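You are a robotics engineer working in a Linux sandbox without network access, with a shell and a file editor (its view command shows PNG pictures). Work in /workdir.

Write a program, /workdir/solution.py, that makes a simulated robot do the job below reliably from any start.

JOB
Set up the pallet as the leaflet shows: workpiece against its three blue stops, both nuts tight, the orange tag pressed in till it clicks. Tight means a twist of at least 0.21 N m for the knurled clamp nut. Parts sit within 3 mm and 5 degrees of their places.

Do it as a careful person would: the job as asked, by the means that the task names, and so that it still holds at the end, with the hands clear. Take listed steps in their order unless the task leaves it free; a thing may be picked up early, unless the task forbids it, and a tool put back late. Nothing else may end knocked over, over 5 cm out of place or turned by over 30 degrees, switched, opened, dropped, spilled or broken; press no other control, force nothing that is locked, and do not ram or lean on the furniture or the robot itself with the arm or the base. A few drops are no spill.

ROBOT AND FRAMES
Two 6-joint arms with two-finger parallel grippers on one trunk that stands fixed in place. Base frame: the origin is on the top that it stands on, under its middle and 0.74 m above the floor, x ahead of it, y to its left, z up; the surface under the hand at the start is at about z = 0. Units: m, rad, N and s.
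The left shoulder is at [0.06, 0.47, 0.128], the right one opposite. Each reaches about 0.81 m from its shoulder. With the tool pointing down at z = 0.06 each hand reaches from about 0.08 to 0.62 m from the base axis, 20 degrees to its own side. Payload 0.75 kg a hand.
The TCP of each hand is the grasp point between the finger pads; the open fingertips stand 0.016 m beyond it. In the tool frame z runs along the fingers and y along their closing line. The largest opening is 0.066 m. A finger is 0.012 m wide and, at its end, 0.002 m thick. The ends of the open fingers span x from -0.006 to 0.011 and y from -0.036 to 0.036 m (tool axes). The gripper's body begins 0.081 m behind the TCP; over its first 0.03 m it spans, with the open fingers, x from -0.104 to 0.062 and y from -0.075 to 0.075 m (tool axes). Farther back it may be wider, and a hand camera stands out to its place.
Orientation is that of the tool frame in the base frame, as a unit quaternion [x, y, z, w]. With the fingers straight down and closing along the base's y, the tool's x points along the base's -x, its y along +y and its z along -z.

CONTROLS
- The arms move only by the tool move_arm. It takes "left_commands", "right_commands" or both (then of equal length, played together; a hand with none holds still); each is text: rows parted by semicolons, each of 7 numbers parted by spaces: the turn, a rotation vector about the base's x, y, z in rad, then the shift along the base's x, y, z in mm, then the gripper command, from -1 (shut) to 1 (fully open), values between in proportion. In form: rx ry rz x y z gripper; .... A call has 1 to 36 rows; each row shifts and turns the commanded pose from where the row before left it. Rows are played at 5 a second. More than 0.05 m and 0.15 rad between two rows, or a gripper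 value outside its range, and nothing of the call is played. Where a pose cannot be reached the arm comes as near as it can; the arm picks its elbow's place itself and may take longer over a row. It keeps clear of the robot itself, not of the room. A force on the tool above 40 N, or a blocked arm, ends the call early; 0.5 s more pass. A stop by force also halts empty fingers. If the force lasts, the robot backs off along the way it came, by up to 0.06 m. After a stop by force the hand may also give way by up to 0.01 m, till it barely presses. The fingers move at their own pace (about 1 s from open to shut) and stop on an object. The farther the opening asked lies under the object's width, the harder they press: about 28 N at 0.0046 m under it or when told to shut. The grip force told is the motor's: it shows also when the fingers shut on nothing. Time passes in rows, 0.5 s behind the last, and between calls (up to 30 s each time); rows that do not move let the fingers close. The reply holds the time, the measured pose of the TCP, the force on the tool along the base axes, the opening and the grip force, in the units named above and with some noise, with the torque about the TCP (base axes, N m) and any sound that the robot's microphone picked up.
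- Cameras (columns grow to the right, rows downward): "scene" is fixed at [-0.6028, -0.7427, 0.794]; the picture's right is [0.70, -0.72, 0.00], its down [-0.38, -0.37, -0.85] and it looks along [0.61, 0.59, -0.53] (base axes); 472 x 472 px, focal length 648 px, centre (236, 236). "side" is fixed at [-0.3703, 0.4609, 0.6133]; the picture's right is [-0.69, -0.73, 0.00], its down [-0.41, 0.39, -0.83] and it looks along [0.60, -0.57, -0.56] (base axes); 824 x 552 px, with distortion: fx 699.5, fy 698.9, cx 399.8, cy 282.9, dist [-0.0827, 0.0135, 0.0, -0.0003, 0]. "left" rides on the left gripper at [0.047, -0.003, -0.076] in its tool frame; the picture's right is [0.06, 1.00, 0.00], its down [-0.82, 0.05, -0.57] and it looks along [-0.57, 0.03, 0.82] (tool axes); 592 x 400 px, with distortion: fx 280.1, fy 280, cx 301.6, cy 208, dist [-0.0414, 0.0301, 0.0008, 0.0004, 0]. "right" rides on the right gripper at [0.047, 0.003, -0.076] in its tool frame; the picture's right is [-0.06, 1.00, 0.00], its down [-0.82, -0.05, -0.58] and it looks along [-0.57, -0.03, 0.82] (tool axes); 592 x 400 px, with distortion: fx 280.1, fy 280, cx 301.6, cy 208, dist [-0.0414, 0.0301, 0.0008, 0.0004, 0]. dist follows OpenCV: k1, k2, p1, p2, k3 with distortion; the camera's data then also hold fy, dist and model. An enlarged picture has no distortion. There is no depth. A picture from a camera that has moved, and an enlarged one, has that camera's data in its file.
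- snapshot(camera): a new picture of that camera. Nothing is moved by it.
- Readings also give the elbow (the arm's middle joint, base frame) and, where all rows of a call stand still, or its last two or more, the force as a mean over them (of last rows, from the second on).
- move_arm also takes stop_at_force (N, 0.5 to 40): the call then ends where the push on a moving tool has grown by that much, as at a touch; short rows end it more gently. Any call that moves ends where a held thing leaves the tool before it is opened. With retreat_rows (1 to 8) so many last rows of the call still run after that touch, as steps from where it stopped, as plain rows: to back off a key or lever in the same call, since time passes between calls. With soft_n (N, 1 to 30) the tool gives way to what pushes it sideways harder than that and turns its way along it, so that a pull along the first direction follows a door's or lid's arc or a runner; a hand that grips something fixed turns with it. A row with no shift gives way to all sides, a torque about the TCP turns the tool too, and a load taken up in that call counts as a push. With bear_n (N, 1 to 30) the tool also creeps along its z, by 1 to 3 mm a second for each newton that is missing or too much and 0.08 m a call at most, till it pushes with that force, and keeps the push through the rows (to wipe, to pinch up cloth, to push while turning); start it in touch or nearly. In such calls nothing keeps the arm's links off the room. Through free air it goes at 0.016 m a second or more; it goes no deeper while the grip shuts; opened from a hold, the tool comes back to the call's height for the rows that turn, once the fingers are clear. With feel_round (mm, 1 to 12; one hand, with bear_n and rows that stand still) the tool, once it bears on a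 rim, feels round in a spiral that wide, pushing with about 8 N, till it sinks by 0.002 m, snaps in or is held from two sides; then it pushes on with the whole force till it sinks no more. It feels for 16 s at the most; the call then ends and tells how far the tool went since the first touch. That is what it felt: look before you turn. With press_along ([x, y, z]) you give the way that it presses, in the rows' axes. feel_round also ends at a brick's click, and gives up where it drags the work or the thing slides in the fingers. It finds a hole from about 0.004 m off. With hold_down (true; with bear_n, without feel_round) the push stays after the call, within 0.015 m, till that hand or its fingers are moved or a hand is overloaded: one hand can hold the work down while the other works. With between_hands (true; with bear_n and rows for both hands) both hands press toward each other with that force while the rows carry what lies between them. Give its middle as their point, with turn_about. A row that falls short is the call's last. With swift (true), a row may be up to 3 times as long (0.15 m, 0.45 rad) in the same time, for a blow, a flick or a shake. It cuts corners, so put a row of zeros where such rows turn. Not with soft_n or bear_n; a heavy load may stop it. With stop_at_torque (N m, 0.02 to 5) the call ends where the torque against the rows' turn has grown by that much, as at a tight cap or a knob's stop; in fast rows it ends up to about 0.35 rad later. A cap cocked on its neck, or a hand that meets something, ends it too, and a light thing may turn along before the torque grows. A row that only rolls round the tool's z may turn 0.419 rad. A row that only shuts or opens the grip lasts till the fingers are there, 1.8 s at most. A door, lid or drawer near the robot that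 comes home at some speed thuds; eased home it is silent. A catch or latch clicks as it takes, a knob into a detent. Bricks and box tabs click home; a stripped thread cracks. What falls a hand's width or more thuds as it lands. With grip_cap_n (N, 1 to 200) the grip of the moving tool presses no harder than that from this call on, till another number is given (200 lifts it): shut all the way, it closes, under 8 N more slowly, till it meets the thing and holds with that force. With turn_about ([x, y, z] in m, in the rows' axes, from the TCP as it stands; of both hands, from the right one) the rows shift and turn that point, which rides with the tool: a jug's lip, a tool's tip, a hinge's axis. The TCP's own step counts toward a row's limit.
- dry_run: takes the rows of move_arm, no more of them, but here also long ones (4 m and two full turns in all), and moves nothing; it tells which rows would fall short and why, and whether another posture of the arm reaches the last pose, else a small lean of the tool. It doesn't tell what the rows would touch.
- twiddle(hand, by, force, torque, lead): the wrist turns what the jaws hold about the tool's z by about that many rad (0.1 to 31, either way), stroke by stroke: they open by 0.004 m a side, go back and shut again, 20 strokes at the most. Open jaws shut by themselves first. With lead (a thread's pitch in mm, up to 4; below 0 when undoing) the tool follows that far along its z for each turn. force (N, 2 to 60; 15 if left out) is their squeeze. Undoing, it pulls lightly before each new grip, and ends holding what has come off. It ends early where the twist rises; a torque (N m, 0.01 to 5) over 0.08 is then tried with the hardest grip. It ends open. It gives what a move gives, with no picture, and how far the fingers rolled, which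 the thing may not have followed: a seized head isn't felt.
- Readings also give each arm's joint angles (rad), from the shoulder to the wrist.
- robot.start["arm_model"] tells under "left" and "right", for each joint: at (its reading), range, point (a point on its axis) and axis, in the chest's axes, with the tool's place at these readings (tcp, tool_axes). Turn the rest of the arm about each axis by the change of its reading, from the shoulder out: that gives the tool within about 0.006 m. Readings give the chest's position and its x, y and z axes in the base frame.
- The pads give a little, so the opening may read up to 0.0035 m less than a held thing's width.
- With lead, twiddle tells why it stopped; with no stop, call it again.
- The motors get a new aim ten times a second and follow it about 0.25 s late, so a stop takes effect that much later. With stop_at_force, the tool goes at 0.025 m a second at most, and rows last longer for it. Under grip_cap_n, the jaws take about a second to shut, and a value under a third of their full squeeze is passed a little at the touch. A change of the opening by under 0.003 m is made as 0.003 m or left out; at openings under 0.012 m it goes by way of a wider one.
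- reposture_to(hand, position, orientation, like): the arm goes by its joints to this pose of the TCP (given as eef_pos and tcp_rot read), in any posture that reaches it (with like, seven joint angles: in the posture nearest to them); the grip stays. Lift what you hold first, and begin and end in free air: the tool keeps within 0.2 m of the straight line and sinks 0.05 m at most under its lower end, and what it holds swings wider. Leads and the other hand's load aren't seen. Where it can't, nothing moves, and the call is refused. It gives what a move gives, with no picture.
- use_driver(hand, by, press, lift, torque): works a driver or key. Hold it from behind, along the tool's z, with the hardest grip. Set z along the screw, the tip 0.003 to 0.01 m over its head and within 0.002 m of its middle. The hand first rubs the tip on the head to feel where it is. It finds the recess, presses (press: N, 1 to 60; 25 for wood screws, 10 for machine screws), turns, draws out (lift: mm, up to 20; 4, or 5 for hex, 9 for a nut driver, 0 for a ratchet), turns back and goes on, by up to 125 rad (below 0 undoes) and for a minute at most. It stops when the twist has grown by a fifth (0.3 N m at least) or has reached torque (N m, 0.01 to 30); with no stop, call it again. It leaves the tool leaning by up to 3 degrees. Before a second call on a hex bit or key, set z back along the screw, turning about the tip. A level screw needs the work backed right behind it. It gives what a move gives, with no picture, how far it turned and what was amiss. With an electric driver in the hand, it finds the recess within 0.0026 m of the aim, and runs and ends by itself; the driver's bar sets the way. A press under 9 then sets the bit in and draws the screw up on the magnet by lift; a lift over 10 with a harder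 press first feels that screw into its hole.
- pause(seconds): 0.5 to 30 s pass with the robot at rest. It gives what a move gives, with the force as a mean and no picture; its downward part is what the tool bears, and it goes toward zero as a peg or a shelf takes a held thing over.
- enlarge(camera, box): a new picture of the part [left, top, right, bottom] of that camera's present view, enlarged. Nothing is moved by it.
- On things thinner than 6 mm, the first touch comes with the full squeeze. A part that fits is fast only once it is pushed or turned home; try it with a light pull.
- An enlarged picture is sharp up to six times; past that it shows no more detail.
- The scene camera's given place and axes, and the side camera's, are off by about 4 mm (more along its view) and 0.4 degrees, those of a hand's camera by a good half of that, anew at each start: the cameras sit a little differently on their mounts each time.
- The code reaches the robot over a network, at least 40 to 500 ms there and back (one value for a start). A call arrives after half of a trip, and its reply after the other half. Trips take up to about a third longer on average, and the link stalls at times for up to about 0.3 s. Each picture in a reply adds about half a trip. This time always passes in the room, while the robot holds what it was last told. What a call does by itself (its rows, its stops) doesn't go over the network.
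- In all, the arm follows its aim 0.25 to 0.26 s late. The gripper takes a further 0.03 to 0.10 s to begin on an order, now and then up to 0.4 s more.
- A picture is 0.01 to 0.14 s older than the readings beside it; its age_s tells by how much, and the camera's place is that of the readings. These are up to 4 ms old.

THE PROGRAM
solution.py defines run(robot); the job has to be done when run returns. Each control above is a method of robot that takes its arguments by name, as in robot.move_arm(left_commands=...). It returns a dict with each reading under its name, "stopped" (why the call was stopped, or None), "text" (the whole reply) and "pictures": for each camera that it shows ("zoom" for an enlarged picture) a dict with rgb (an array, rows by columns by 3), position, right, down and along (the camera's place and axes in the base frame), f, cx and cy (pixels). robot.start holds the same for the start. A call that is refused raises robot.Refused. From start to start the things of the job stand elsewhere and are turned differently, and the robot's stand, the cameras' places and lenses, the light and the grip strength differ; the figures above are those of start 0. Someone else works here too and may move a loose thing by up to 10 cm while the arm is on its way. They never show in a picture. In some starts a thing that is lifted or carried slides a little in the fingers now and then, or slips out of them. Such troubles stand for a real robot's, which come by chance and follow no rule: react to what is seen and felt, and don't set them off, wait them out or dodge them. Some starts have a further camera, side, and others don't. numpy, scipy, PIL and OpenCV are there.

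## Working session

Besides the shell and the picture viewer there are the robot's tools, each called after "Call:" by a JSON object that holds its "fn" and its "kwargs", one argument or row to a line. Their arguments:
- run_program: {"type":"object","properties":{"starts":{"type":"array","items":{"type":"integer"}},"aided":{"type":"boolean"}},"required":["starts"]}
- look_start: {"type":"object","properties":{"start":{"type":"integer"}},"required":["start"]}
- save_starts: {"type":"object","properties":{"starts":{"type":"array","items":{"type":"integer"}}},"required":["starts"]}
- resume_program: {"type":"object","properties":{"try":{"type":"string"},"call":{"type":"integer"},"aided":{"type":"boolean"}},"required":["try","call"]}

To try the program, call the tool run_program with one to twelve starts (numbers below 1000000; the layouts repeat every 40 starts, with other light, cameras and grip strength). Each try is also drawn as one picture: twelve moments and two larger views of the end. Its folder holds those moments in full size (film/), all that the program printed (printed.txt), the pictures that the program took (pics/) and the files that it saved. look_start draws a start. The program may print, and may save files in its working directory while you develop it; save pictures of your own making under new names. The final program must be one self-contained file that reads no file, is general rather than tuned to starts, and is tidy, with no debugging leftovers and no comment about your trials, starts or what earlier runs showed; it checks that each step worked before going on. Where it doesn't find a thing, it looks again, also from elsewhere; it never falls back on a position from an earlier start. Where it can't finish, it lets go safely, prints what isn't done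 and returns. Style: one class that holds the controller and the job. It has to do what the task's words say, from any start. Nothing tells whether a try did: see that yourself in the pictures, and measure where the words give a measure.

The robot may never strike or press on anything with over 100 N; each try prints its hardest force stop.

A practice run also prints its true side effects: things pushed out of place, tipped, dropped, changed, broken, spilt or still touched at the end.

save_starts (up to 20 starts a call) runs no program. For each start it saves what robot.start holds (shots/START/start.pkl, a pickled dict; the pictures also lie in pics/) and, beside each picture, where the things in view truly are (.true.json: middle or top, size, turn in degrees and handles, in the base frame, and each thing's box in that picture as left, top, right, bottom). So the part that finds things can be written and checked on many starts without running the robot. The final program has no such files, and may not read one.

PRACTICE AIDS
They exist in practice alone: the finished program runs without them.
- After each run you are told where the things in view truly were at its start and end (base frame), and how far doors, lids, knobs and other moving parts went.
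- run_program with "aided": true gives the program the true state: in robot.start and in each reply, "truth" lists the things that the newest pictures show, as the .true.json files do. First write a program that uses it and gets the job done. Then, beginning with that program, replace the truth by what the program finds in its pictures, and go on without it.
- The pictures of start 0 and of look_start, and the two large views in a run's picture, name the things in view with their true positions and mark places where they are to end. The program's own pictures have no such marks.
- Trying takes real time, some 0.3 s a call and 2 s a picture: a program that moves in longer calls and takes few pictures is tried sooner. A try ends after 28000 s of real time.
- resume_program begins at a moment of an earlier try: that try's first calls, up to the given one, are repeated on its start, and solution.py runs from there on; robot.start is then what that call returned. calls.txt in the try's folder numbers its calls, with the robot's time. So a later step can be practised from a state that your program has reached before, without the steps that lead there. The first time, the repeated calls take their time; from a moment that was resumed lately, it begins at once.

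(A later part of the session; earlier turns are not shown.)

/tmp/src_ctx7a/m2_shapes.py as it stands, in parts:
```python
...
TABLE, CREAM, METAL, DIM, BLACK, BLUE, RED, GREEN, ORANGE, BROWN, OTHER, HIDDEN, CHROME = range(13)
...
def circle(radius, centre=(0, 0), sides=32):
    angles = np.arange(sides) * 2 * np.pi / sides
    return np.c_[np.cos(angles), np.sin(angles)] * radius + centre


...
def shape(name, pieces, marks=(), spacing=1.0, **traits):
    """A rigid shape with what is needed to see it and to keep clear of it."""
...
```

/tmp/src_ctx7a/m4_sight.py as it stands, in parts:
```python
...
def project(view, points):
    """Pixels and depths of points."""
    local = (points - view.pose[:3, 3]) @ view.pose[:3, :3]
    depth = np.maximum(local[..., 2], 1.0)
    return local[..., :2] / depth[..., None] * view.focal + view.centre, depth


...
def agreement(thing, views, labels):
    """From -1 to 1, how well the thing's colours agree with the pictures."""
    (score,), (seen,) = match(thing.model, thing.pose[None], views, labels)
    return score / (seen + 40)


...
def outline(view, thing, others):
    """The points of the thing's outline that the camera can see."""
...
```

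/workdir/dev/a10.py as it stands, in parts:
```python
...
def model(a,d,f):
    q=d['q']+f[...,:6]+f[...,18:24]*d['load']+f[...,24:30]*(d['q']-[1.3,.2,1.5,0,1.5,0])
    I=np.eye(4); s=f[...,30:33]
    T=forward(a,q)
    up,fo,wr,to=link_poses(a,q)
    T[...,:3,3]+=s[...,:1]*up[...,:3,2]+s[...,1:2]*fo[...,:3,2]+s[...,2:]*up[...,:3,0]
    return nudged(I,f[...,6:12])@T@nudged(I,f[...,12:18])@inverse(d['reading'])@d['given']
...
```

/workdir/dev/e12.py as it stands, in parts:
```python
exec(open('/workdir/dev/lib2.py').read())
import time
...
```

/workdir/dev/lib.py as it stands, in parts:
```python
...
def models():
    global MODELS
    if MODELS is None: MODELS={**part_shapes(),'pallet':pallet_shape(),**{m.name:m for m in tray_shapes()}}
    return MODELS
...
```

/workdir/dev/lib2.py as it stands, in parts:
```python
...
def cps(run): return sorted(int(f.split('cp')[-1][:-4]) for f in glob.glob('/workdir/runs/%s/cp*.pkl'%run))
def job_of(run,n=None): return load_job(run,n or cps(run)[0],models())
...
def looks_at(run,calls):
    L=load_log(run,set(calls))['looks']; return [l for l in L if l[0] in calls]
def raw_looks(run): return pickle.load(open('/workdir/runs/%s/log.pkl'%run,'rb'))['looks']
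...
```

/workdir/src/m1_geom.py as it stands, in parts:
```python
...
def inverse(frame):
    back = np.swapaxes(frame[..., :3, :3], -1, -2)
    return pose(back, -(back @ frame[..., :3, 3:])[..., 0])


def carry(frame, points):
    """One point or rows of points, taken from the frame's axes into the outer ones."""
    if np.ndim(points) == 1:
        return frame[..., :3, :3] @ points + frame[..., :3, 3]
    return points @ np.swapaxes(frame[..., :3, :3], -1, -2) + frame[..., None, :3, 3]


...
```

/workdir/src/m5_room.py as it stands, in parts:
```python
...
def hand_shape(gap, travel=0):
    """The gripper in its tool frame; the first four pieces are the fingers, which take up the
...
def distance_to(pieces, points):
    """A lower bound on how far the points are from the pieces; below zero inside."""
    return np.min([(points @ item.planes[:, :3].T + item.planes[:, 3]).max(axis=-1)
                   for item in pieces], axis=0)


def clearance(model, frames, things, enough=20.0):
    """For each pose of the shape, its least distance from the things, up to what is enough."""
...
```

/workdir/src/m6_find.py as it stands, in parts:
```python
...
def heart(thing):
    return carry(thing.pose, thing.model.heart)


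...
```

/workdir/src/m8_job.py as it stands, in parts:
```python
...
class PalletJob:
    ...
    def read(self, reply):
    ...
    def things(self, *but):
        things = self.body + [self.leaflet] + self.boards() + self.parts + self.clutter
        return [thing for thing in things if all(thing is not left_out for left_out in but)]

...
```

```bash
cd /workdir; cat src/m5_room.py src/m6_find.py; cat dev/spy.py dev/t_resume.py dev/mk.sh dev/tr.sh
```

```text
# ---------------------------------------------------------------- keeping clear

FULL_GAP = 66
SIDE_WALL, BACK_WALL = 530.0, 540.0
LINK_RADII = np.array([35, 30, 68] + [40] * 7)
JOINT_LIMITS = np.array([[0.0, -1.0, 0.68, -2.4, 0.35, -2.98], [2.9, 1.15, 2.75, 2.4, 2.1, 2.98]])


@lru_cache(maxsize=None)
def hand_shape(gap, travel=0):
    """The gripper in its tool frame; the first four pieces are the fingers, which take up the
    room that they need to open by the travel."""
    fingers = []
    for side in (-1, 1):
        blade = [(x, side * (gap / 2 + y), FINGERTIP[2] - s) for s in (0, 60)
                 for x in (-1.6 - 0.43 * s, 8.7 + 0.17 * s)
                 for y in (0.093 * s, 1.7 + 0.44 * s + travel / 2)]
        fingers += [piece(OTHER, blade), box(
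            OTHER, (-32, 27), side * (gap / 2 + np.array([5, 28 + travel / 2])), (-75, -42))]
    return shape("hand", fingers + [
        box(OTHER, (-35, 35), (-76, 76), (-102, -75)), box(OTHER, (35, 62), (-16, 16), (-100, -70)),
        box(OTHER, (-108, -35), (-22, 22), (-140, -86)),
        box(OTHER, (-38, 38), (-38, 38), (-200, -102))], spacing=0)


def gripping_hand(width):
    """The room that the hand needs to take or let go of a part of this width."""
    return hand_shape(round(width) - 2, min(9, FULL_GAP + 2 - round(width)))


def robot_body():
    """The trunk with its leaning mast, and the feet of both arms."""
    mast = np.vstack([at_height(circle(26, centre, 8), z)
                      for centre, z in (((0, 0), 80), ((-170, 0), 600))])
    feet = [[turned(OTHER, [(115, 0), (115, 15), (90, 80), (80, 210)], (60, y)),
             box(OTHER, (-160, 0), (y - 65, y + 65), (0, 70))] for y in (-470, 470)]
    return [Record(pose=np.eye(4), model=shape("robot", pieces, spacing=0)) for pieces in (
        [turned(OTHER, [(52, 0), (52, 45), (40, 95)]), piece(OTHER, mast)], *feet)]


def leaflet_shape(width=440):
    """The easel, from the middle of its foot, and strips of the bare bench round it."""
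    easel = piece(METAL, [(x, y, z) for x, z in ((0, 0), (145, 285), (190, 0))
                          for y in (-width / 2, width / 2)])
    strips = [rounded(24, 60, 1, (-14, y)) for y in range(-210, 211, 30)] + [
        rounded(60, 24, 1, (x, side * (width / 2 + 14))) for side in (-1, 1) for x in (0, 15, 30)]
    return shape("leaflet", [easel], [mark(TABLE, strip, 0) for strip in strips], 10.0, colour=METAL)


def distance_to(pieces, points):
    """A lower bound on how far the points are from the pieces; below zero inside."""
    return np.min([(points @ item.planes[:, :3].T + item.planes[:, 3]).max(axis=-1)
                   for item in pieces], axis=0)


def clearance(model, frames, things, enough=20.0):
    """For each pose of the shape, its least distance from the things, up to what is enough."""
    frames = np.reshape(frames, (-1, 4, 4))
    least, backs = np.full(len(frames), enough), inverse(frames)
    for thing in things:
        index = np.nonzero((least > 0) & (distance_to(model.pieces, carry(backs, carry(
            thing.pose, thing.model.centre))) < thing.model.radius + least))[0]
        if not len(index):
            continue
        inward = backs[index] @ thing.pose
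        outward = inverse(inward)
        for solid, other, there, back in ((model, thing.model, outward, inward),
                                          (thing.model, model, inward, outward)):
            for item in solid.pieces:
                centres = carry(there, item.centre)
                near = distance_to(other.pieces, centres) < item.radius + least[index]
                near &= least[index] > 0
                if near.any():
                    middle = centres[near].mean(axis=0)
                    reach = item.radius + enough + norm(centres[near] - middle, axis=1).max()
                    close = other.points[norm(other.points - middle, axis=1) < reach]
                    if len(close):
                        gaps = distance_to([item], carry(back[near], close)).min(axis=1)
                        least[index[near]] = np.minimum(least[index[near]], gaps)
    return least


def room_between(tools, width, grasp, grasp_width):
    """How near two hands come when one goes to each of the tool poses to take a part over from
    the other, which then lets go and backs off."""
    room = np.full(len(tools), 10.0)
    for opened, back, grasp_opened, grasp_back in ((7, 0, 0, 0), (0, 0, 7, 0), (7, 12, 0, 0),
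                                                   (0, 0, 7, 12), (7, 30, 0, 0), (0, 0, 7, 30)):
        giver = Record(model=hand_shape(round(grasp_width + grasp_opened)),
                       pose=backed(grasp, grasp_back))
        room[room > 0] = np.minimum(room[room > 0], clearance(
            hand_shape(round(width + opened)), backed(tools[room > 0], back), [giver], 10.0))
    return room


def lowest(model, frames):
    corners = np.vstack([item.rough for item in model.pieces])
    return carry(frames, corners)[..., 2].min(axis=-1)


def link_points(links, joints):
    """Points along the middle of the upper arm and the forearm."""
    upper, fore, _, _ = link_poses(links, joints)
    return np.concatenate([carry(upper, np.array([(0, 0, 150), (20, 0, 300), (60, 0, 300)])),
                           carry(fore, np.outer(np.arange(60, 301, 40), Z))], axis=-2)


def leeway(links, joints, tall):
    """How far the arm is from its limits, the walls and the tall things, roughly in radians."""
    points = link_points(links, joints)
    gaps = [SIDE_WALL - LINK_RADII - points[..., 1], BACK_WALL - LINK_RADII - points[..., 0],
            points[..., 2] - 110]
    gaps += [distance_to(thing.model.pieces, carry(inverse(thing.pose), points)) - 50
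             for thing in tall]
    return np.minimum(np.minimum(joints - JOINT_LIMITS[0], JOINT_LIMITS[1] - joints).min(axis=-1),
                      np.min(gaps, axis=(0, -1)) / 150)


# ---------------------------------------------------------------- finding things

BENCH = np.array([[-120, -450], [450, 450]])
DEBUG = []


def heart(thing):
    return carry(thing.pose, thing.model.heart)


def colour_cloud(colour, views, labels, heights, things=()):
    """Points in free space that some view shows in this colour."""
    dice, points = np.random.default_rng(0), []
    for view, picture in zip(views, labels):
        pixels = np.argwhere(picture == colour)[:, ::-1]
        pixels = pixels[dice.permutation(len(pixels))[:2500]]
        rays = np.c_[(pixels - view.centre) / view.focal, np.ones(len(pixels))] @ view.pose[:3, :3].T
        depth = (dice.uniform(*heights, len(rays)) - view.pose[2, 3]) / np.minimum(rays[:, 2], -1e-3)
        points.append((view.pose[:3, 3] + rays * depth[:, None])[depth < 450])
    points = np.vstack(points)
    points = points[np.all((points[:, :2] > BENCH[0]) & (points[:, :2] < BENCH[1]), axis=1)]
    for thing in things:
        points = points[distance_to(thing.model.pieces, carry(inverse(thing.pose), points)) > 3]
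    return points


def votes_for(colour, points, views, labels):
    """How many views speak for this colour at each point; none if there is no clear majority."""
    found = np.array([labels_at(view, picture, points) for view, picture in zip(views, labels)])
    votes = EVIDENCE[colour, found].sum(axis=0)
    return votes * (votes > 0.2 * np.sum(found != HIDDEN, axis=0))


def views_on(point, views, things, count=7):
    """The numbers of the views that show the point largest."""
    sizes = [view.focal / norm(point - view.pose[:3, 3])
             * (labels_at(view, view.labels, point) != HIDDEN) for view in views]
    return [k for k in np.argsort(sizes)[::-1]
            if sizes[k] > 0.55 and not hidden(views[k].pose[:3, 3], point[None], things)[0]][:count]


def find_board(model, views, guesses, reach):
    """A tray or the easel, level and near one of the guesses."""
    board = Record(model=model, pose=seek(model, guesses, np.array([0, 0, 0.2, reach, reach, 0]),
                                          views, [view.labels for view in views], 10, 100))
    fit(views, [board], [(board, board.pose, stiffness([1e-4, 1e-4, 0.02, 3, 3, 0.01]))])
    return board


def find_leaflet(views):
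    guesses = shift(grid([320, 360], np.arange(-150, 151, 50), [0]))
    leaflet = find_board(leaflet_shape(), views, guesses, 20)
    return leaflet if agreement(leaflet, views, [view.labels for view in views]) > 0 else None


def find_tray(model, side, views):
    labels = [view.labels for view in views]
    points = colour_cloud(CREAM, views, labels, [model.height] * 2)
    points = points[(points[:, 1] * side > 60) & (points[:, 0] < 350)]
    points = points[votes_for(CREAM, points, views, labels) >= 2]
    if len(points) < 100:
        return None
    middle = np.percentile(points, [10, 90], axis=0).mean(axis=0)
    return find_board(model, views, shift(middle) @ about(Z, np.arange(0, 180, 20) * DEG), 15)


def unexplained(view, things):
    """The view's labels, with the bare metal and paper of the things shown as mere background
    and all else of them as hidden."""
    labels = view.labels.copy()
    for thing in things:
        pieces = thing.model.pieces
        if thing.model.name in ("pallet", "leaflet"):
            labels[covered(view, thing.pose, pieces[:1], 0.006) & (view.labels == METAL)] = TABLE
            pieces = pieces[1:] + [face for face in thing.model.marks if face.colour != TABLE]
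        if not thing.model.name.endswith("tray"):
            labels[covered(view, thing.pose, pieces, 0.006)] = HIDDEN
    return labels


def examine(model, guesses, spread, views, labels, others):
    """The part that fits the views best near the guesses: upright, upside down or aslant."""
    spread = np.array(spread)
    first, found = seek(model, guesses, spread, views, labels), []
    upright = swung(first @ shift(model.heart), Z) @ shift(-model.heart)
    cases = [(upright, 0, 0.1), (upright @ model.reverse, 0, 0.1 if model.flat else 0.0)]
    if abs(first[2, 2]) < np.cos(10 * DEG):
        cases += [(first, 1, 0.0), (first @ model.reverse, 1, 0.0)]
    for guess, aslant, bonus in cases:
        free = np.array([aslant, aslant, 1, 1, 1, 1])
        part = Record(model=model, pose=seek(model, guess, spread * free / 3, views, labels, 4, 100))
        fit(views, [part], [(part, part.pose, stiffness(free * np.repeat([0.1, 2], 3) + 1e-3))],
            others, (5, 3, 2))
        part.score = match(model, part.pose[None], views, labels)[0][0]
        part.agreement = agreement(part, views, labels)
        part.merit = part.support + part.agreement + bonus
        found.append(part)
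    return max(found, key=lambda part: part.merit)


def has_room(part, things):
    """Whether the part could be where it seems to be. Shanks and studs may share room with it."""
    for thing in things:
        if thing.model.name in ("pallet", "pin tray"):
            gap = distance_to(thing.model.pieces[:1], carry(inverse(thing.pose), heart(part))) - 4
        else:
            gap = clearance(part.model, part.pose, [thing])[0]
        if gap < -5:
            return False
    return lowest(part.model, part.pose) > -5


def find_parts(models, views, known, top):
    """Loose parts of the given shapes, each of which is listed as often as it is missing. They
    are sought up to the height of top."""
    labels, parts = [unexplained(view, known) for view in views], []
    for colour in (BROWN, BLUE, RED, GREEN, ORANGE, BLACK, METAL):
        missing = [model for model in models if model.colour == colour]
        points = colour_cloud(colour, views, labels, (2, top), known) if missing else []
        spare = 8
        while missing and len(points) and spare > 0:
            votes = votes_for(colour, points, views, labels)
            near = norm(points - points[votes.argmax()], axis=1) < 14
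            if votes.max() < 1.5:
                break
            place, points = points[near & (votes > 0.7 * votes.max())].mean(axis=0), points[~near]
            index, found = views_on(place, views, known), []
            for model in {model.name: model for model in missing if len(index) > 1}.values():
                part = examine(model, shift(place) @ model.rests, [0.2] * 3 + [model.radius / 5] * 3,
                               [views[k] for k in index], [labels[k] for k in index], known + parts)
                DEBUG.append(part)
                part.ok = False
                if (part.agreement > 0 and part.support > 0.4 and part.merit > 0.8
                        and has_room(part, known + parts)):
                    found.append(part)
            spare -= 0.2 if len(index) < 2 else not found
            if found:
                parts.append(max(found, key=lambda part: part.score * part.support))
                parts[-1].ok = True
                del missing[[model.name for model in missing].index(parts[-1].model.name)]
                for view, picture in zip(views, labels):
                    picture[covered(view, parts[-1].pose, parts[-1].model.pieces, 0.006)] = HIDDEN
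    return parts


def rests_on(part, board):
    under = carry(inverse(board.pose), heart(part)) * [1, 1, 0] - 5 * Z
    return distance_to(board.model.pieces[:1], under) < 0


def rested(part, boards):
    """The part's pose, set to the height at which it rests: on the bench, on a board, with its
    shank in a hole of it or on one of its pegs."""
    if part.model.name == "washer" and part.pose[2, 2] < 0:
        part.pose = part.pose @ part.model.reverse
    levels, low = [0.0], lowest(part.model, part.pose)
    for board in boards:
        if rests_on(part, board):
            levels += [board.model.height + offset for offset in (0, -12, 8)]
    miss = min((level - low for level in levels), key=abs)
    return raised(part.pose, miss * (abs(miss) < 3.5))


import pickle, time, os, traceback
np.set_printoptions(precision=2,suppress=True,linewidth=250)
class Spy:
    """Development only: logs every call and reply."""
    def __init__(s, robot, base=0):
        s.robot, s.log, s.start, s.Refused, s.base, s.clock = robot, [], robot.start, robot.Refused, base, 0; SPY[:]=[s]
    def __getattr__(s, name):
        def call(**kw):
            r = getattr(s.robot, name)(**kw); s.clock=r.get('clock',s.clock)
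            s.log.append((name, kw, {a:b for a,b in r.items() if a!='pictures'}))
            if name not in('snapshot','enlarge') and extra(r): LOG('!!',extra(r))
            return r
        return call
SPY=[]; LOOKS=[]; TRACE=[]
def LOG(*a):
    TRACE.append('%d t%.0f '%(SPY[0].base+len(SPY[0].log),SPY[0].clock)+' '.join(str(x).replace('\n','') for x in a))
    open('trace.txt','a').write(TRACE[-1]+'\n')
def slim(v):
    d={k:(x.name if k=='arm' else x) for k,x in vars(v).items() if k not in('rgb','labels')}
    return Record(**d)
class Pk(pickle.Pickler):
    def persistent_id(s,o): return o.name if isinstance(o,Record) and hasattr(o,'pieces') and o.name!='leaflet' and o.name!='robot' else None
class Un(pickle.Unpickler):
    def persistent_load(s,n): return s.M[n]
def MARK(job,tag=''):
    n=job.robot.base+len(job.robot.log); LOG('CP',tag)
    with open('cp%d.pkl'%n,'wb') as f: Pk(f).dump({k:v for k,v in vars(job).items() if k not in('robot','views','reply','body')})
def load_job(run,n,M=None):
    job=PalletJob.__new__(PalletJob); u=Un(open('/workdir/runs/%s/cp%d.pkl'%(run,n),'rb')); u.M=M or {**part_shapes(),'pallet':pallet_shape(),**{m.name:m for m in tray_shapes()}}
    job.clutter=[]; job.unsearched=[]; vars(job).update(u.load()); job.body=robot_body()
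    for a,b in zip(job.steps,STEPS): vars(a).update(vars(b))
    for a in job.arms: a.barred=getattr(a,"barred",[])
    return job
def restore(robot,run,n):
    job=load_job(run,n); job.robot=Spy(robot,n); return job
_look=PalletJob.look
def look(self,arm,points=None):
    v=_look(self,arm,points); LOOKS.append((self.robot.base+len(self.robot.log),slim(v),[(t.model.name,t.pose.copy()) for t in self.surroundings(arm)],arm.tool.copy(),arm.gap)); return v
PalletJob.look=look
_survey=PalletJob.survey
def survey(self): _survey(self); LOG('leaflet',self.leaflet.pose[:2,3],np.arctan2(self.leaflet.pose[1,0],self.leaflet.pose[0,0])/DEG,[len(a.sightings) for a in self.arms],len(self.parts)); MARK(self,'survey')
PalletJob.survey=survey
def dump(job): pickle.dump(dict(looks=LOOKS,calls=job.robot.log,base=job.robot.base),open('log.pkl','wb'))
def extra(r):
    return ' | '.join(l for l in r['text'].split('\n') if l and not l.startswith(('stops so far','left_','right_','chest','clock','left joints','right joints')))
def guarded(job,f):
    try: f()
    except Exception: LOG(traceback.format_exc()[-900:].replace('\n','|')); print(traceback.format_exc()[-700:])
    finally: dump(job)
def run(robot):
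    if robot.start['clock']<1:
        job=PalletJob(Spy(robot)); guarded(job,job.survey if SURVEY_ONLY else job.work); return
    run,n=min(RESUME,key=lambda r:abs(r[2]-robot.start['clock']))[:2]
    job=restore(robot,run,n); job.clicked=False; job.unsearched=getattr(job,'unsearched',[]); job.read(robot.start)
    for a in job.arms:
        if a.tints and abs(a.tints[0][0]-.76)<.12: a.tints=[t/TABLE_TINT*100 for t in a.tints]
    guarded(job,job.work)
#!/bin/bash
# usage: mk.sh extra.py ...   -> solution.py
cd /workdir; cat src/m*.py "$@" > solution.py; python3 -c "import ast;ast.parse(open('solution.py').read())"
#!/bin/bash
# tr.sh run_start from to [exclude-regex]
awk -v a=$2 -v b=$3 '$1>=a && $1<=b' /workdir/runs/$1/trace.txt | grep -Ev "${4:- pallet }" | sed -E 's/ +/ /g; s/\[ /[/g; s/ \]/]/g; s/([0-9]\.[0-9]{3})[0-9]+/\1/g' | cut -c1-150
```

```bash
cd /workdir; grep -n "lost\|CP mishap\|CP done\| found " runs/035_start15/trace.txt | sed -E 's/ +/ /g' | cut -c1-130 | sed -n '19,70p'; cat dev/lib2.py
```

```text
40:80 t146 CP done rest pad
60:104 t176 CP done rest pad
80:132 t210 CP done rest pad
100:159 t246 CP done stop pin
121:191 t287 CP done stop pin
141:215 t321 CP done stop pin
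161:241 t355 CP done datum ball
181:265 t386 CP done datum ball
201:293 t427 CP done heel post
221:329 t477 CP done heel post
237:353 t506 CP done workpiece
257:378 t534 CP done strap
260:381 t539 lost strap [ 121.56 -291.41 18.99]
261:381 t539 CP mishap the strap is not where it was
262:396 t573 found strap [ 178.37 -263.44 19.01] [0. 0. 1.] 0.82 0.94
282:424 t605 CP done strap
303:454 t642 CP done washer
323:479 t674 CP done washer
381:584 t816 CP done nut
439:694 t972 CP done nut
440:703 t996 lost tag [168.78 83.44 10.08]
441:703 t996 found tag [169.59 82.5 11.52] [ 0.06 -0.74 0.67] 0.44 0.81
458:729 t1045 CP mishap the tag is not to be made out in the fingers
462:746 t1075 lost tag [314.92 -99.1 18.93]
463:746 t1075 found tag [324.01 -99.06 12.89] [-0.88 -0.1 0.47] 0.85 0.91
498:811 t1168 lost datum ball [89.91 51.16 27.44]
499:811 t1168 CP done tag
500:923 t1368 CP mishap no datum ball is to be seen
501:1024 t1554 found datum ball [90.95 51.42 30.47] [0.07 0.18 0.98] 0.54 0.26
502:1033 t1574 lost datum ball [90.95 51.42 30.47]
503:1142 t1772 CP mishap no datum ball is to be seen
504:1244 t1955 CP mishap no datum ball is to be seen
505:1346 t2141 CP mishap no datum ball is to be seen
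506:1447 t2327 found datum ball [90.81 51.04 30. ] [-0. 0. 1.] 0.75 0.06
507:1457 t2344 CP done datum ball
exec(open('/workdir/dev/lib.py').read()); exec(open('/workdir/dev/spy.py').read())
PalletJob.look=_look
def LOG(*a): print(*[str(x).replace('\n','') for x in a])
def load_log(run,calls=None):
    L=pickle.load(open('/workdir/runs/%s/log.pkl'%run,'rb')); tints={'left':[],'right':[]}; keep=[]
    if L['base']:
        try: tints={a.name:list(a.tints) for a in job_of(run).arms}
        except Exception: pass
    F=sorted((f for f in glob.glob('/workdir/runs/%s/pics/*.png'%run) if not f.split('/')[-1].startswith('000') and 'scene' not in f),key=lambda f:int(f.split('/')[-1].split('_')[0]))
    assert len(F)>=len(L['looks']),(len(F),len(L['looks']))
    for l,f in zip(L['looks'],F[-len(L['looks']):]):
        v=l[1]
        if calls is not None and l[0] not in calls and (len(tints[v.arm])>11 or "zoom" in f): continue
        p=load_pic(f[:-4])
        w=view_of(p,tints[v.arm],'zoom' in f); v.rgb,v.labels=w.rgb,w.labels
        v.labels[covered(v,l[3],hand_shape(round(l[4])).pieces[:4],0.012)]=HIDDEN; keep.append(l)
    L['looks']=keep
    return L
def cps(run): return sorted(int(f.split('cp')[-1][:-4]) for f in glob.glob('/workdir/runs/%s/cp*.pkl'%run))
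def job_of(run,n=None): return load_job(run,n or cps(run)[0],models())
def survey_views(run,n=None):
    """the survey's views with calibrated poses"""
    J=job_of(run); n=n or cps(run)[0]; V=[]
    for l in load_log(run,range(n+1))['looks']:
        if l[0]<=n:
            v=l[1]; a=[a for a in J.arms if a.name==v.arm][0]; v.arm=a; v.pose=J.outlook(a,forward(a.links,v.joints)).pose; V.append(v)
    return J,V
def wire(im,view,things,k=1,col=(255,0,255)):
    for t in things:
        for it in t.model.pieces:
            a,b=hull_edges(it.rough)[:2]; pts,_=along_lines(a,b,2.0); px,d=project(view,carry(t.pose,pts))
            for p in ((px[d>5]+.5)*k-.5).round().astype(int):
                if 0<=p[0]<im.shape[1] and 0<=p[1]<im.shape[0]: im[p[1],p[0]]=col
    return im
def scene_view(run):
    return view_of(load_pic(sorted(glob.glob('/workdir/runs/%s/pics/*scene.png'%run))[-1][:-4]),[])
def looks_at(run,calls):
    L=load_log(run,set(calls))['looks']; return [l for l in L if l[0] in calls]
def raw_looks(run): return pickle.load(open('/workdir/runs/%s/log.pkl'%run,'rb'))['looks']
def things_of(l,names=None):
    M=models(); return [Record(model=M[n],pose=p) for n,p in l[2] if n in M and (names is None or n in names)]
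def pic(l,w=444,names=(),things=None):
    v=l[1]; im=np.clip(v.rgb,0,255).astype(np.uint8).copy(); k=w/im.shape[1]; im=cv2.resize(im,None,fx=k,fy=k)
    wire(im,v,things if things is not None else things_of(l,names),k); cv2.putText(im,str(l[0]),(5,20),0,.6,(255,255,0),2); return im
```

```bash
cd /workdir; cat > /tmp/a.py <<'E'
exec(open('/workdir/dev/lib2.py').read())
run='035_start15'
print(cps(run))
J=job_of(run,[c for c in cps(run) if c<=811][-2])
L=looks_at(run,range(796,812))
print([l[0] for l in L])
ball=[s.part for s in J.steps if s.name=='datum ball']
ims=[]
for l in L:
    v=l[1]
    for b in ball:
        px,d=project(v,heart(b)); 
        x,y=px.round().astype(int); 
        if 20<x<570 and 20<y<380:
            im=np.clip(v.rgb,0,255).astype(np.uint8)[y-20:y+20,x-20:x+20]; im=cv2.resize(im,None,fx=4,fy=4,interpolation=cv2.INTER_CUBIC)
            lab=v.labels[y-20:y+20,x-20:x+20]
            m=cv2.resize(np.uint8(np.dstack([lab==TABLE,lab==GREEN,lab==BLACK])*255),None,fx=4,fy=4,interpolation=cv2.INTER_NEAREST)
            a=agreement(b,[v],[v.labels]); cv2.putText(im,'%.2f'%a,(2,14),0,.5,(255,255,0),1)
            ims.append(np.vstack([im,m]))
cv2.imwrite('/tmp/o.png',np.hstack(ims)[...,::-1])
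E
rm -f /tmp/o.png; python3 /tmp/a.py
```

```text
[52, 80, 104, 132, 159, 191, 215, 241, 265, 293, 329, 353, 378, 381, 424, 454, 479, 584, 694, 729, 811, 923, 1142, 1244, 1346, 1457]
[800, 801, 803, 805, 807, 809, 811]
```

View /tmp/o.png

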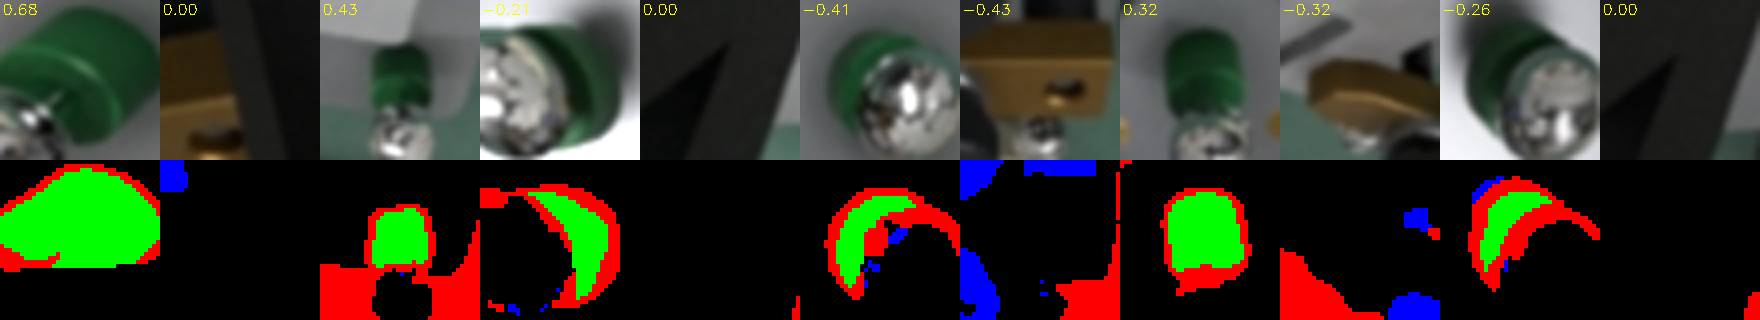

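```bash
cd /workdir; for d in runs/035_start*; do echo "== $d"; grep -E " handover | CP | choice | placing " $d/trace.txt | awk '/handover/{h=$1" "$4; getline n; sub(/^[0-9]+ t[0-9]+ /,"",n); print "  HO",h,"->",substr(n,1,70)}'; done
```

```text
== runs/035_start0
== runs/035_start1
  HO 331 5.0 -> placing right 0.8 [[-1.   -0.   -0.01] [ 0.01  0.   -1.  ]]
== runs/035_start11
  HO 126 8.7 -> placing right 1.2 [[ 1.   -0.01  0.  ] [ 0.   -0.   -1.  ]]
== runs/035_start12
  HO 184 8.6 -> placing right 1.2 [[ 1.    0.07 -0.03] [-0.03 -0.01 -1.  ]]
  HO 296 3.7 -> placing right 0.7 [[-0.64 -0.75 -0.18] [ 0.11  0.13 -0.98]]
  HO 500 8.8 -> placing right 3.7 [[-0.09 -1.    0.  ] [-0.01 -0.   -1.  ]]
  HO 575 5.8 -> placing right 1.2 [[-1.   -0.08 -0.  ] [ 0.    0.01 -1.  ]]
== runs/035_start13
  HO 236 3.6 -> placing right 0.7 [[-0.76 -0.63 -0.18] [ 0.14  0.11 -0.98]]
  HO 276 26.1 -> handover 10.5 [ 243.07 -106.85  131.7 ] [[ 0.33 -0.09 -0.94] [-5.45  1
  HO 308 26.4 -> CP mishap no way to fit the datum ball as it was held
  HO 373 9.5 -> placing right 1.3 [[ 0.77  0.64  0.  ] [ 0.    0.   -1.  ]]
  HO 415 8.6 -> placing left 1.0 [[-1.    0.09  0.01] [-0.01  0.01 -1.  ]]
== runs/035_start14
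  HO 789 23.6 -> handover 6.2 [175.03 125.64 125.4 ] [[-0.09  0.33 -0.94] [ 0.53 -1.98 
== runs/035_start15
== runs/035_start23
  HO 134 9.3 -> placing right 1.5 [[-0.11  0.99  0.  ] [ 0.01  0.01 -1.  ]]
  HO 300 8.9 -> placing right 1.2 [[-1.   -0.04  0.01] [-0.01 -0.01 -1.  ]]
== runs/035_start3
  HO 251 26.7 -> handover 10.5 [258.04 -62.48 127.15] [[-0.17  0.3  -0.94] [ 2.82 -4.89
  HO 783 22.9 -> CP mishap the tag is not in the grip
  HO 797 24.1 -> handover 5.9 [ 290.75 -115.42  125.68] [[ 0.12  0.12 -0.98] [-0.02 -0.
  HO 819 6.1 -> CP mishap the tag is not where it was
  HO 857 6.1 -> handover 22.0 [ 200.81 -137.29  138.11] [[  0.85  -0.49   0.17] [-10.5
  HO 886 22.8 -> handover 6.1 [ 260.18 -126.33  120.96] [[ 0.    0.17 -0.98] [-0.   -0.
  HO 908 5.7 -> CP mishap the tag is not where it was
== runs/035_start6
  HO 130 8.2 -> placing right 1.1 [[ 1.    0.09 -0.  ] [-0.    0.   -1.  ]]
== runs/035_start8
  HO 97 8.6 -> placing right 1.1 [[ 1.    0.09 -0.01] [-0.01 -0.   -1.  ]]
  HO 149 8.4 -> placing right 1.1 [[ 1.   -0.01 -0.  ] [-0.   -0.01 -1.  ]]
== runs/035_start9
```

```bash
cd /workdir; for d in runs/035_start*; do echo "$d: $(grep ' peck ' $d/trace.txt | awk '{n=$4; if(n!=p){printf "%s%s:", (p==""?"":c" "), n; c=0}; c++; p=n} END{print c}')"; done; grep -n "peck tag" runs/035_start14/trace.txt | head -1
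```

```text
runs/035_start0: rest:4 stop:3 datum:3 heel:3 strap:2 washer:2 nut:2 tag:4
runs/035_start1: rest:3 stop:4 datum:2 heel:2 strap:2 washer:2 nut:3 tag:2
runs/035_start11: rest:4 stop:3 datum:4 heel:2 strap:2 washer:2 nut:2 tag:3
runs/035_start12: rest:4 stop:3 datum:2 heel:2
runs/035_start13: rest:4 stop:5 datum:4 heel:2
runs/035_start14: rest:6 stop:4 datum:11 heel:2 strap:2 washer:4 nut:3 tag:38
runs/035_start15: rest:3 stop:4 datum:2 heel:2 strap:2 washer:3 nut:4 tag:6
runs/035_start23: rest:5 stop:3 datum:2 heel:2 strap:3 washer:2 nut:2 tag:2
runs/035_start3: rest:3 stop:4 datum:4 heel:3 strap:2 washer:2 nut:2
runs/035_start6: rest:4 stop:4 datum:3 heel:3 strap:2 washer:11 nut:2 tag:6
runs/035_start8: rest:4 stop:6 datum:2 heel:2 strap:2 washer:2 nut:2 tag:2
runs/035_start9: rest:4 stop:4 datum:3 heel:2 strap:3 washer:3 nut:2 tag:2
500:834 t1221 peck tag [ 1.97  2.01 -4.47] [0.3, -1.5, 9.6]
```

```bash
cd /workdir; dev/tr.sh 035_start14 828 1010 " pallet | refit | hold " | cut -c1-110; echo; grep -n "peck datum" runs/035_start14/trace.txt | sed -E 's/ +/ /g' | cut -c1-100;  echo; grep -n "peck washer" runs/035_start6/trace.txt | sed -E 's/ +/ /g' | cut -c1-100
```

```text
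834 t1221 peck tag [1.97 2.01 -4.47] [0.3, -1.5, 9.6]
835 t1223 peck tag [1.68 1.83 -4.63] [-0.7, -2.8, 11.8]
846 t1236 peck tag [-0.03 1.88 -4.3] [-1.2, -1.4, 9.4]
847 t1238 peck tag [0.44 0.28 -4.74] [-1.6, -1.5, 10.9]
854 t1246 peck tag [1.35 3.46 -3.85] [-0.3, -1.5, 9.1]
855 t1248 peck tag [2.15 2.09 -3.99] [-0.1, -1.5, 11.6]
866 t1261 peck tag [-0.6 2.78 -4.21] [0.0, 0.0, 8.5]
867 t1263 peck tag [0.13 0.91 -4.63] [-1.4, -0.7, 12.5]
879 t1277 peck tag [-0.09 1.68 -4.45] [-0.7, -3.8, 10.0]
880 t1279 peck tag [-0.28 1. -4.37] [-1.9, -0.8, 8.3]
892 t1293 peck tag [0.08 2.08 -3.97] [0.2, -2.2, 9.0]
893 t1295 peck tag [-0.13 1. -4.11] [-0.4, -0.5, 10.6]
895 t1297 CP mishap the tag won't go in
898 t1301 placing left 1.9 [[0.52 0.77 -0.38] [-0.21 -0.31 -0.92]]
915 t1321 peck tag [0.61 2.44 -3.31] [-0.1, -1.9, 10.6]
916 t1324 peck tag [-0.28 1.13 -3.7] [-1.5, -1.4, 10.9]
928 t1338 peck tag [1.72 1.87 -2.99] [-0.7, -1.5, 11.3]
929 t1340 peck tag [0.27 0.47 -3.43] [-2.6, -1.2, 11.7]
940 t1353 peck tag [1.24 0.76 -2.91] [-1.6, -1.0, 11.3]
941 t1356 peck tag [0.32 -0.14 -3.03] [-1.0, -2.1, 12.9]
953 t1369 peck tag [0. 1.88 -3.62] [0.0, -0.2, 9.2]
954 t1372 peck tag [-0.29 0.28 -3.92] [-0.6, -3.0, 11.5]
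961 t1380 peck tag [0.37 2.55 -3.02] [-2.6, 0.1, 9.4]
962 t1382 peck tag [-0.47 0.46 -3.26] [-2.5, -2.1, 11.2]
969 t1390 peck tag [1.42 2.04 -3.11] [-2.6, -0.5, 10.4]
970 t1392 peck tag [1.68 1.16 -3.41] [-0.4, -2.0, 11.0]
972 t1394 CP mishap the tag won't go in
975 t1398 placing left 1.9 [[0.06 0.92 -0.38] [-0.03 -0.38 -0.92]]
987 t1412 peck tag [0.03 1.21 -4.74] [-0.3, -2.7, 9.0]
988 t1415 peck tag [0.37 0.44 -5.04] [-0.3, -2.0, 11.2]
1001 t1430 peck tag [-1.03 2.63 -4.54] [0.2, -0.6, 9.1]
1002 t1432 peck tag [0.33 1.25 -4.51] [-1.7, -0.8, 10.6]
1009 t1440 peck tag [-0.27 2.5 -4.37] [-0.8, -1.1, 8.5]
1010 t1442 peck tag [0.95 0.37 -4.84] [-0.2, -1.7, 11.7]

161:258 t380 peck datum ball [ 0.22 0.4 -4.47] [2.4, -2.6, 1.1]
162:259 t382 peck datum ball [ 0.27 0.31 -8.67] [1.1, -4.3, 1.4]
182:287 t418 peck datum ball [ 0.44 -0.25 0.79] [-0.8, -2.5, 6.5]
183:288 t420 peck datum ball [ 0.15 -0.75 -0.12] [-1.6, -2.2, 5.3]
188:298 t431 peck datum ball [-0.3 -1.34 0.74] [0.7, -7.0, 8.9]
189:299 t434 peck datum ball [-0.31 -1.16 0.86] [-0.3, -5.8, 6.6]
194:308 t443 peck datum ball [ 0.44 -0.75 -4.93] [-0.4, -6.9, 1.4]
195:309 t445 peck datum ball [ 0.37 -0.55 -8.84] [0.1, -7.6, 1.8]
217:346 t501 peck datum ball [-0.32 -0.55 -1.66] [1.2, 2.4, 7.0]
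218:347 t503 peck datum ball [-0.19 -0.24 -4.14] [1.0, 5.5, 0.7]
219:348 t504 peck datum ball [ 0.06 -0.24 -7.42] [-0.1, 3.8, 2.1]

303:481 t768 peck washer [-0.03 -1.23 -1.77] [-0.3, 0.4, 10.9]
304:482 t770 peck washer [-0.03 -1.33 -2.17] [0.1, -1.3, 9.6]
317:500 t790 peck washer [0.43 0.11 0.54] [-1.3, -0.2, 13.9]
318:501 t792 peck washer [ 1.82 -0.31 -0.48] [-3.4, 0.2, 12.1]
330:520 t816 peck washer [ 0.03 -0.86 1.06] [-1.2, 1.5, 12.9]
331:521 t819 peck washer [ 0.64 -1.69 0.54] [-2.2, 1.0, 10.4]
336:529 t828 peck washer [-0.74 -0.72 1.3 ] [-0.8, 1.2, 13.4]
337:530 t830 peck washer [-0.22 -0.74 1.08] [-3.3, 1.5, 13.0]
358:578 t915 peck washer [-0.11 -0.07 -4.7 ] [0.5, 3.1, 2.0]
359:579 t917 peck washer [-0.16 -0.27 -9.69] [0.9, 3.9, 2.0]
379:611 t961 peck washer [ 0.41 -0.55 -7.77] [-2.8, 4.9, 1.9]
```

```bash
cd /workdir; dev/tr.sh 035_start14 775 850 " pallet " | cut -c1-130; echo ...;  dev/tr.sh 035_start14 1010 1200 " pallet " | cut -c1-130 | tail -32
```

```text
775 t1124 twist 0.36 -1.718 [0.48 0.46 0.16] [-0.1, -1.1, 0.8] 27.4
779 t1127 refit nut 0.78 0.67 109 [-0.54 0.24 -0.01 -0.38 0.03 -0.38]
779 t1127 misfit nut [-0.48 0.34 -0.01 -0.37 0.1 -0.32]
779 t1127 CP done nut
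779 t1127 choice left 6.0 [[-0.04 0.17 -0.98] [0.01 -0.03 19.67]] [[0.07 0.16 -0.98] [170.51 117.95 40.67]]
783 t1139 refit tag 0.98 0.9 70 [0. -0.01 0. -0.26 -0.02 -0.6]
785 t1141 refit tag 1.0 0.88 71 [-0.01 -0.01 0. 0.04 0.31 0.19]
787 t1144 grip left tag 20 18.5 27.814
789 t1146 refit tag 0.75 0.86 45 [1.62 -0.61 -0. 0.4 0.22 -0.49]
789 t1146 hold [2.58 -0.27 18.15] [-0.14 -0. -0.99]
789 t1146 handover 23.6 [192.62 -139.02 164.34] [[0.25 -0.95 0.17] [-3.15 11.75 -7.61]]
791 t1155 refit tag 0.83 0.88 44 [-2.55 2.46 -1.57 -0.2 -0.22 0.03]
791 t1155 hold [2.4 -0.25 18.39] [-0.07 -0. -1.]
794 t1160 refit tag 0.7 0.91 85 [-3.65 4.29 -3.32 5.4 3.82 -0.97]
796 t1162 refit tag 0.77 0.91 77 [0.46 0.51 -1.07 -1.25 -0.93 0.43]
800 t1168 grip right tag 10 8.6 20.753
804 t1176 refit tag 0.63 0.74 27 [0.77 -0.44 -0.11 0.04 -0. 0.55]
804 t1176 hold [-8.31 -0.21 16.39] [-0.99 -0. 0.16]
804 t1176 handover 6.2 [175.03 125.64 125.4] [[-0.09 0.33 -0.94] [0.53 -1.98 19.49]]
806 t1181 refit tag 0.6 0.6 26 [0.29 -0.01 -0.3 0.33 0.65 -0.59]
806 t1181 hold [-8.54 -0.34 17.29] [-0.99 -0.01 0.15]
809 t1187 refit tag 0.85 0.9 77 [0.56 -1.06 1.05 -2.47 -4.07 1.7]
811 t1189 refit tag 0.81 0.87 81 [-1.47 0.66 0.57 0.06 -0.33 0.1]
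814 t1193 grip left tag 20 18.5 36.0
818 t1200 refit tag 0.78 0.7 51 [1.83 -0.87 -0.53 -1.03 -2.08 1.05]
818 t1200 hold [2.95 -0.24 21.07] [-0.38 0. -0.93]
818 t1200 placing left 1.7 [[0.23 0.9 -0.38] [-0.09 -0.37 -0.93]]
820 t1204 refit tag 0.71 0.91 53 [0.1 -0.1 0. -0.01 -0.29 -0.63]
820 t1204 hold [2.94 -0.19 21.76] [-0.38 0. -0.92]
834 t1221 peck tag [1.97 2.01 -4.47] [0.3, -1.5, 9.6]
835 t1223 peck tag [1.68 1.83 -4.63] [-0.7, -2.8, 11.8]
837 t1225 refit tag 0.73 0.91 53 [0.3 -0.35 -0.01 0.07 0.17 0.17]
837 t1225 hold [3.04 -0.16 21.54] [-0.39 -0. -0.92]
846 t1236 peck tag [-0.03 1.88 -4.3] [-1.2, -1.4, 9.4]
847 t1238 peck tag [0.44 0.28 -4.74] [-1.6, -1.5, 10.9]
849 t1240 refit tag 0.82 0.91 53 [0. 0.17 0. -0.02 0.1 0.11]
849 t1240 hold [3.09 -0.2 21.4] [-0.39 0. -0.92]
...
1045 t1486 peck tag [0.11 0.43 -4.88] [-0.1, -2.0, 11.6]
1047 t1487 refit tag 0.84 0.91 53 [0.07 -0.21 -0. 0.05 0.03 0.04]
1047 t1487 hold [3.06 -0.12 21.21] [-0.39 -0. -0.92]
1047 t1487 CP mishap the tag won't go in
1050 t1491 refit tag 0.83 0.91 53 [-0.45 -0.09 0. -0.02 -0.21 -0.13]
1050 t1491 hold [2.91 -0.13 21.42] [-0.38 -0.01 -0.93]
1050 t1491 putdown [303.2 298.28 34.92] 31.695
1062 t1520 lost tag [304.15 302.87 20.68]
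1062 t1520 found tag [305.02 298.4 19.] [-0. 0. 1.] 0.88 0.86
1071 t1544 choice left 4.7 [[0. 0.17 -0.98] [-0. -0.03 19.67]] [[0.07 0.16 -0.98] [305.01 298.37 31.67]]
1075 t1553 refit tag 0.97 0.89 77 [0.02 -0.01 -0. 0.22 -0.27 -1.04]
1077 t1555 refit tag 0.91 0.85 79 [-0.01 -0. -0. 0.09 0.13 -0.3]
1079 t1558 grip left tag 20 18.5 36.0
1081 t1560 refit tag 0.76 0.86 47 [0.72 0.69 -0.01 0.31 0.2 -0.21]
1081 t1560 hold [3.49 -0.21 18.74] [-0.17 -0.01 -0.99]
1081 t1560 placing left 2.6 [[-0.19 0.97 -0.17] [0.02 -0.17 -0.99]]
1083 t1566 refit tag 0.77 0.86 46 [-2.12 -0.81 0.01 0.12 -0.22 -0.34]
1083 t1566 hold [3.31 -0.13 19.12] [-0.13 -0.02 -0.99]
1090 t1574 peck tag [-0.16 0.41 -4.89] [1.4, -3.5, 5.8]
1091 t1576 peck tag [0.08 0.02 -11.59] [0.3, -1.0, 4.3]
1093 t1578 refit tag 0.97 0.85 36 [0.87 0.15 -0. -0.07 0.11 0.08]
1093 t1578 hold [3.42 -0.18 19.03] [-0.15 -0.02 -0.99]
1093 t1578 down [0.5 -1.11 2.44] 1.207 [0.8, -2.4, -0.2]
1097 t1581 refit tag 0.99 0.84 70 [-0.4 0.32 0. 0.2 0.13 -0.81]
1097 t1581 misfit tag [-0.34 0.39 0. 0.23 0.1 1.19]
1101 t1592 refit tag 0.98 0.85 69 [-0.19 -0.15 -0. 0.45 -0.13 1.11]
1101 t1592 misfit tag [-0.22 -0.11 -0. 0.41 -0.2 2.3]
1105 t1599 !! heard: snap
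1105 t1599 press 16 [-1.08 -0.9 -2.37] [1.8, 0.7, 17.8] heard: snap
1109 t1602 refit tag 0.97 0.85 70 [-0.3 -0.13 0. 0.27 -0.28 1.15]
1109 t1602 misfit tag [-0.32 -0.07 0. 0.21 -0.32 1.15]
1119 t1619 CP done tag
```

```bash
cd /workdir; cat > /tmp/a.py <<'E'
exec(open('/workdir/dev/lib2.py').read())
run='035_start14'
J=job_of(run,895); arm=J.arms[0]
calls=pickle.load(open('/workdir/runs/%s/log.pkl'%run,'rb'))['calls']
for n in (834,835,847,867,916,929,941,988,1002,1010):
    J.read(calls[n-1][2]); H=hand_shape(20)
    out=[]
    for k,p in enumerate(H.pieces):
        m=shape('h',[p],spacing=0)
        for t in J.things(arm.held):
            c=clearance(m,arm.tool,[t],12.)[0]
            if c<8 and t.model.name!='tag':
                pts=carry(inverse(arm.tool)@t.pose,t.model.points); d=distance_to([p],pts)
                out.append((k,t.model.name,round(c,1),pts[d.argmin()].round()))
    print(n,arm.joints.round(2),calls[n-1][2]['left_ft_force'],calls[n-1][2]['left_ft_torque'],out)
E
python3 /tmp/a.py
```

```text
834 [ 1.08  0.73  1.09  0.23  1.07 -0.84] [0.3, -1.5, 9.6] [-0.04, 0.1, 0.01] []
835 [ 1.08  0.72  1.11  0.24  1.06 -0.86] [-0.7, -2.8, 11.8] [-0.15, 0.02, 0.03] []
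847 [ 1.08  0.73  1.09  0.24  1.07 -0.85] [-1.6, -1.5, 10.9] [-0.03, 0.1, -0.03] []
867 [ 1.08  0.72  1.11  0.25  1.05 -0.86] [-1.4, -0.7, 12.5] [-0.11, 0.0, 0.03] []
916 [ 1.05  0.83  0.9   0.31  1.28 -1.21] [-1.5, -1.4, 10.9] [-0.09, 0.08, 0.05] []
929 [ 1.06  0.83  0.9   0.3   1.28 -1.22] [-2.6, -1.2, 11.7] [-0.11, 0.06, 0.0] []
941 [ 1.05  0.82  0.92  0.31  1.26 -1.22] [-1.0, -2.1, 12.9] [-0.1, 0.11, 0.03] []
988 [ 1.1   0.69  1.17  0.2   0.98 -0.67] [-0.3, -2.0, 11.2] [-0.08, 0.05, 0.02] []
1002 [ 1.1   0.68  1.18  0.2   0.97 -0.66] [-1.7, -0.8, 10.6] [-0.2, 0.04, 0.02] []
1010 [ 1.1   0.68  1.18  0.2   0.97 -0.66] [-0.2, -1.7, 11.7] [-0.16, 0.02, 0.0] []
```

```bash
cd /workdir; cat > /tmp/a.py <<'E'
exec(open('/workdir/dev/lib2.py').read())
run='035_start14'
RL=raw_looks(run)
L=looks_at(run,[791,794,796,804,809,811,818,837,1081])
J=job_of(run,895)
ims=[]
for l in L:
    nxt=[x for x in RL if x[0]>l[0]][0]
    v=l[1]
    t=[p for n,p in l[2] if n=='tag'][0]
    th=Record(model=models()['tag'],pose=t)
    im=np.clip(v.rgb,0,255).astype(np.uint8).copy()
    o=outline(v,th,[])
    for p in o.pixels.round().astype(int): cv2.circle(im,tuple(p),1,(0,0,255),-1)
    cv2.putText(im,str(l[0]),(5,25),0,.9,(255,255,0),2)
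    ims.append(cv2.resize(im,(480,324)))
cv2.imwrite('/tmp/o.png',np.vstack([np.hstack(ims[i:i+3]) for i in (0,3,6)])[...,::-1])
E
rm -f /tmp/o.png; python3 /tmp/a.py
```

```text
(no output)
```

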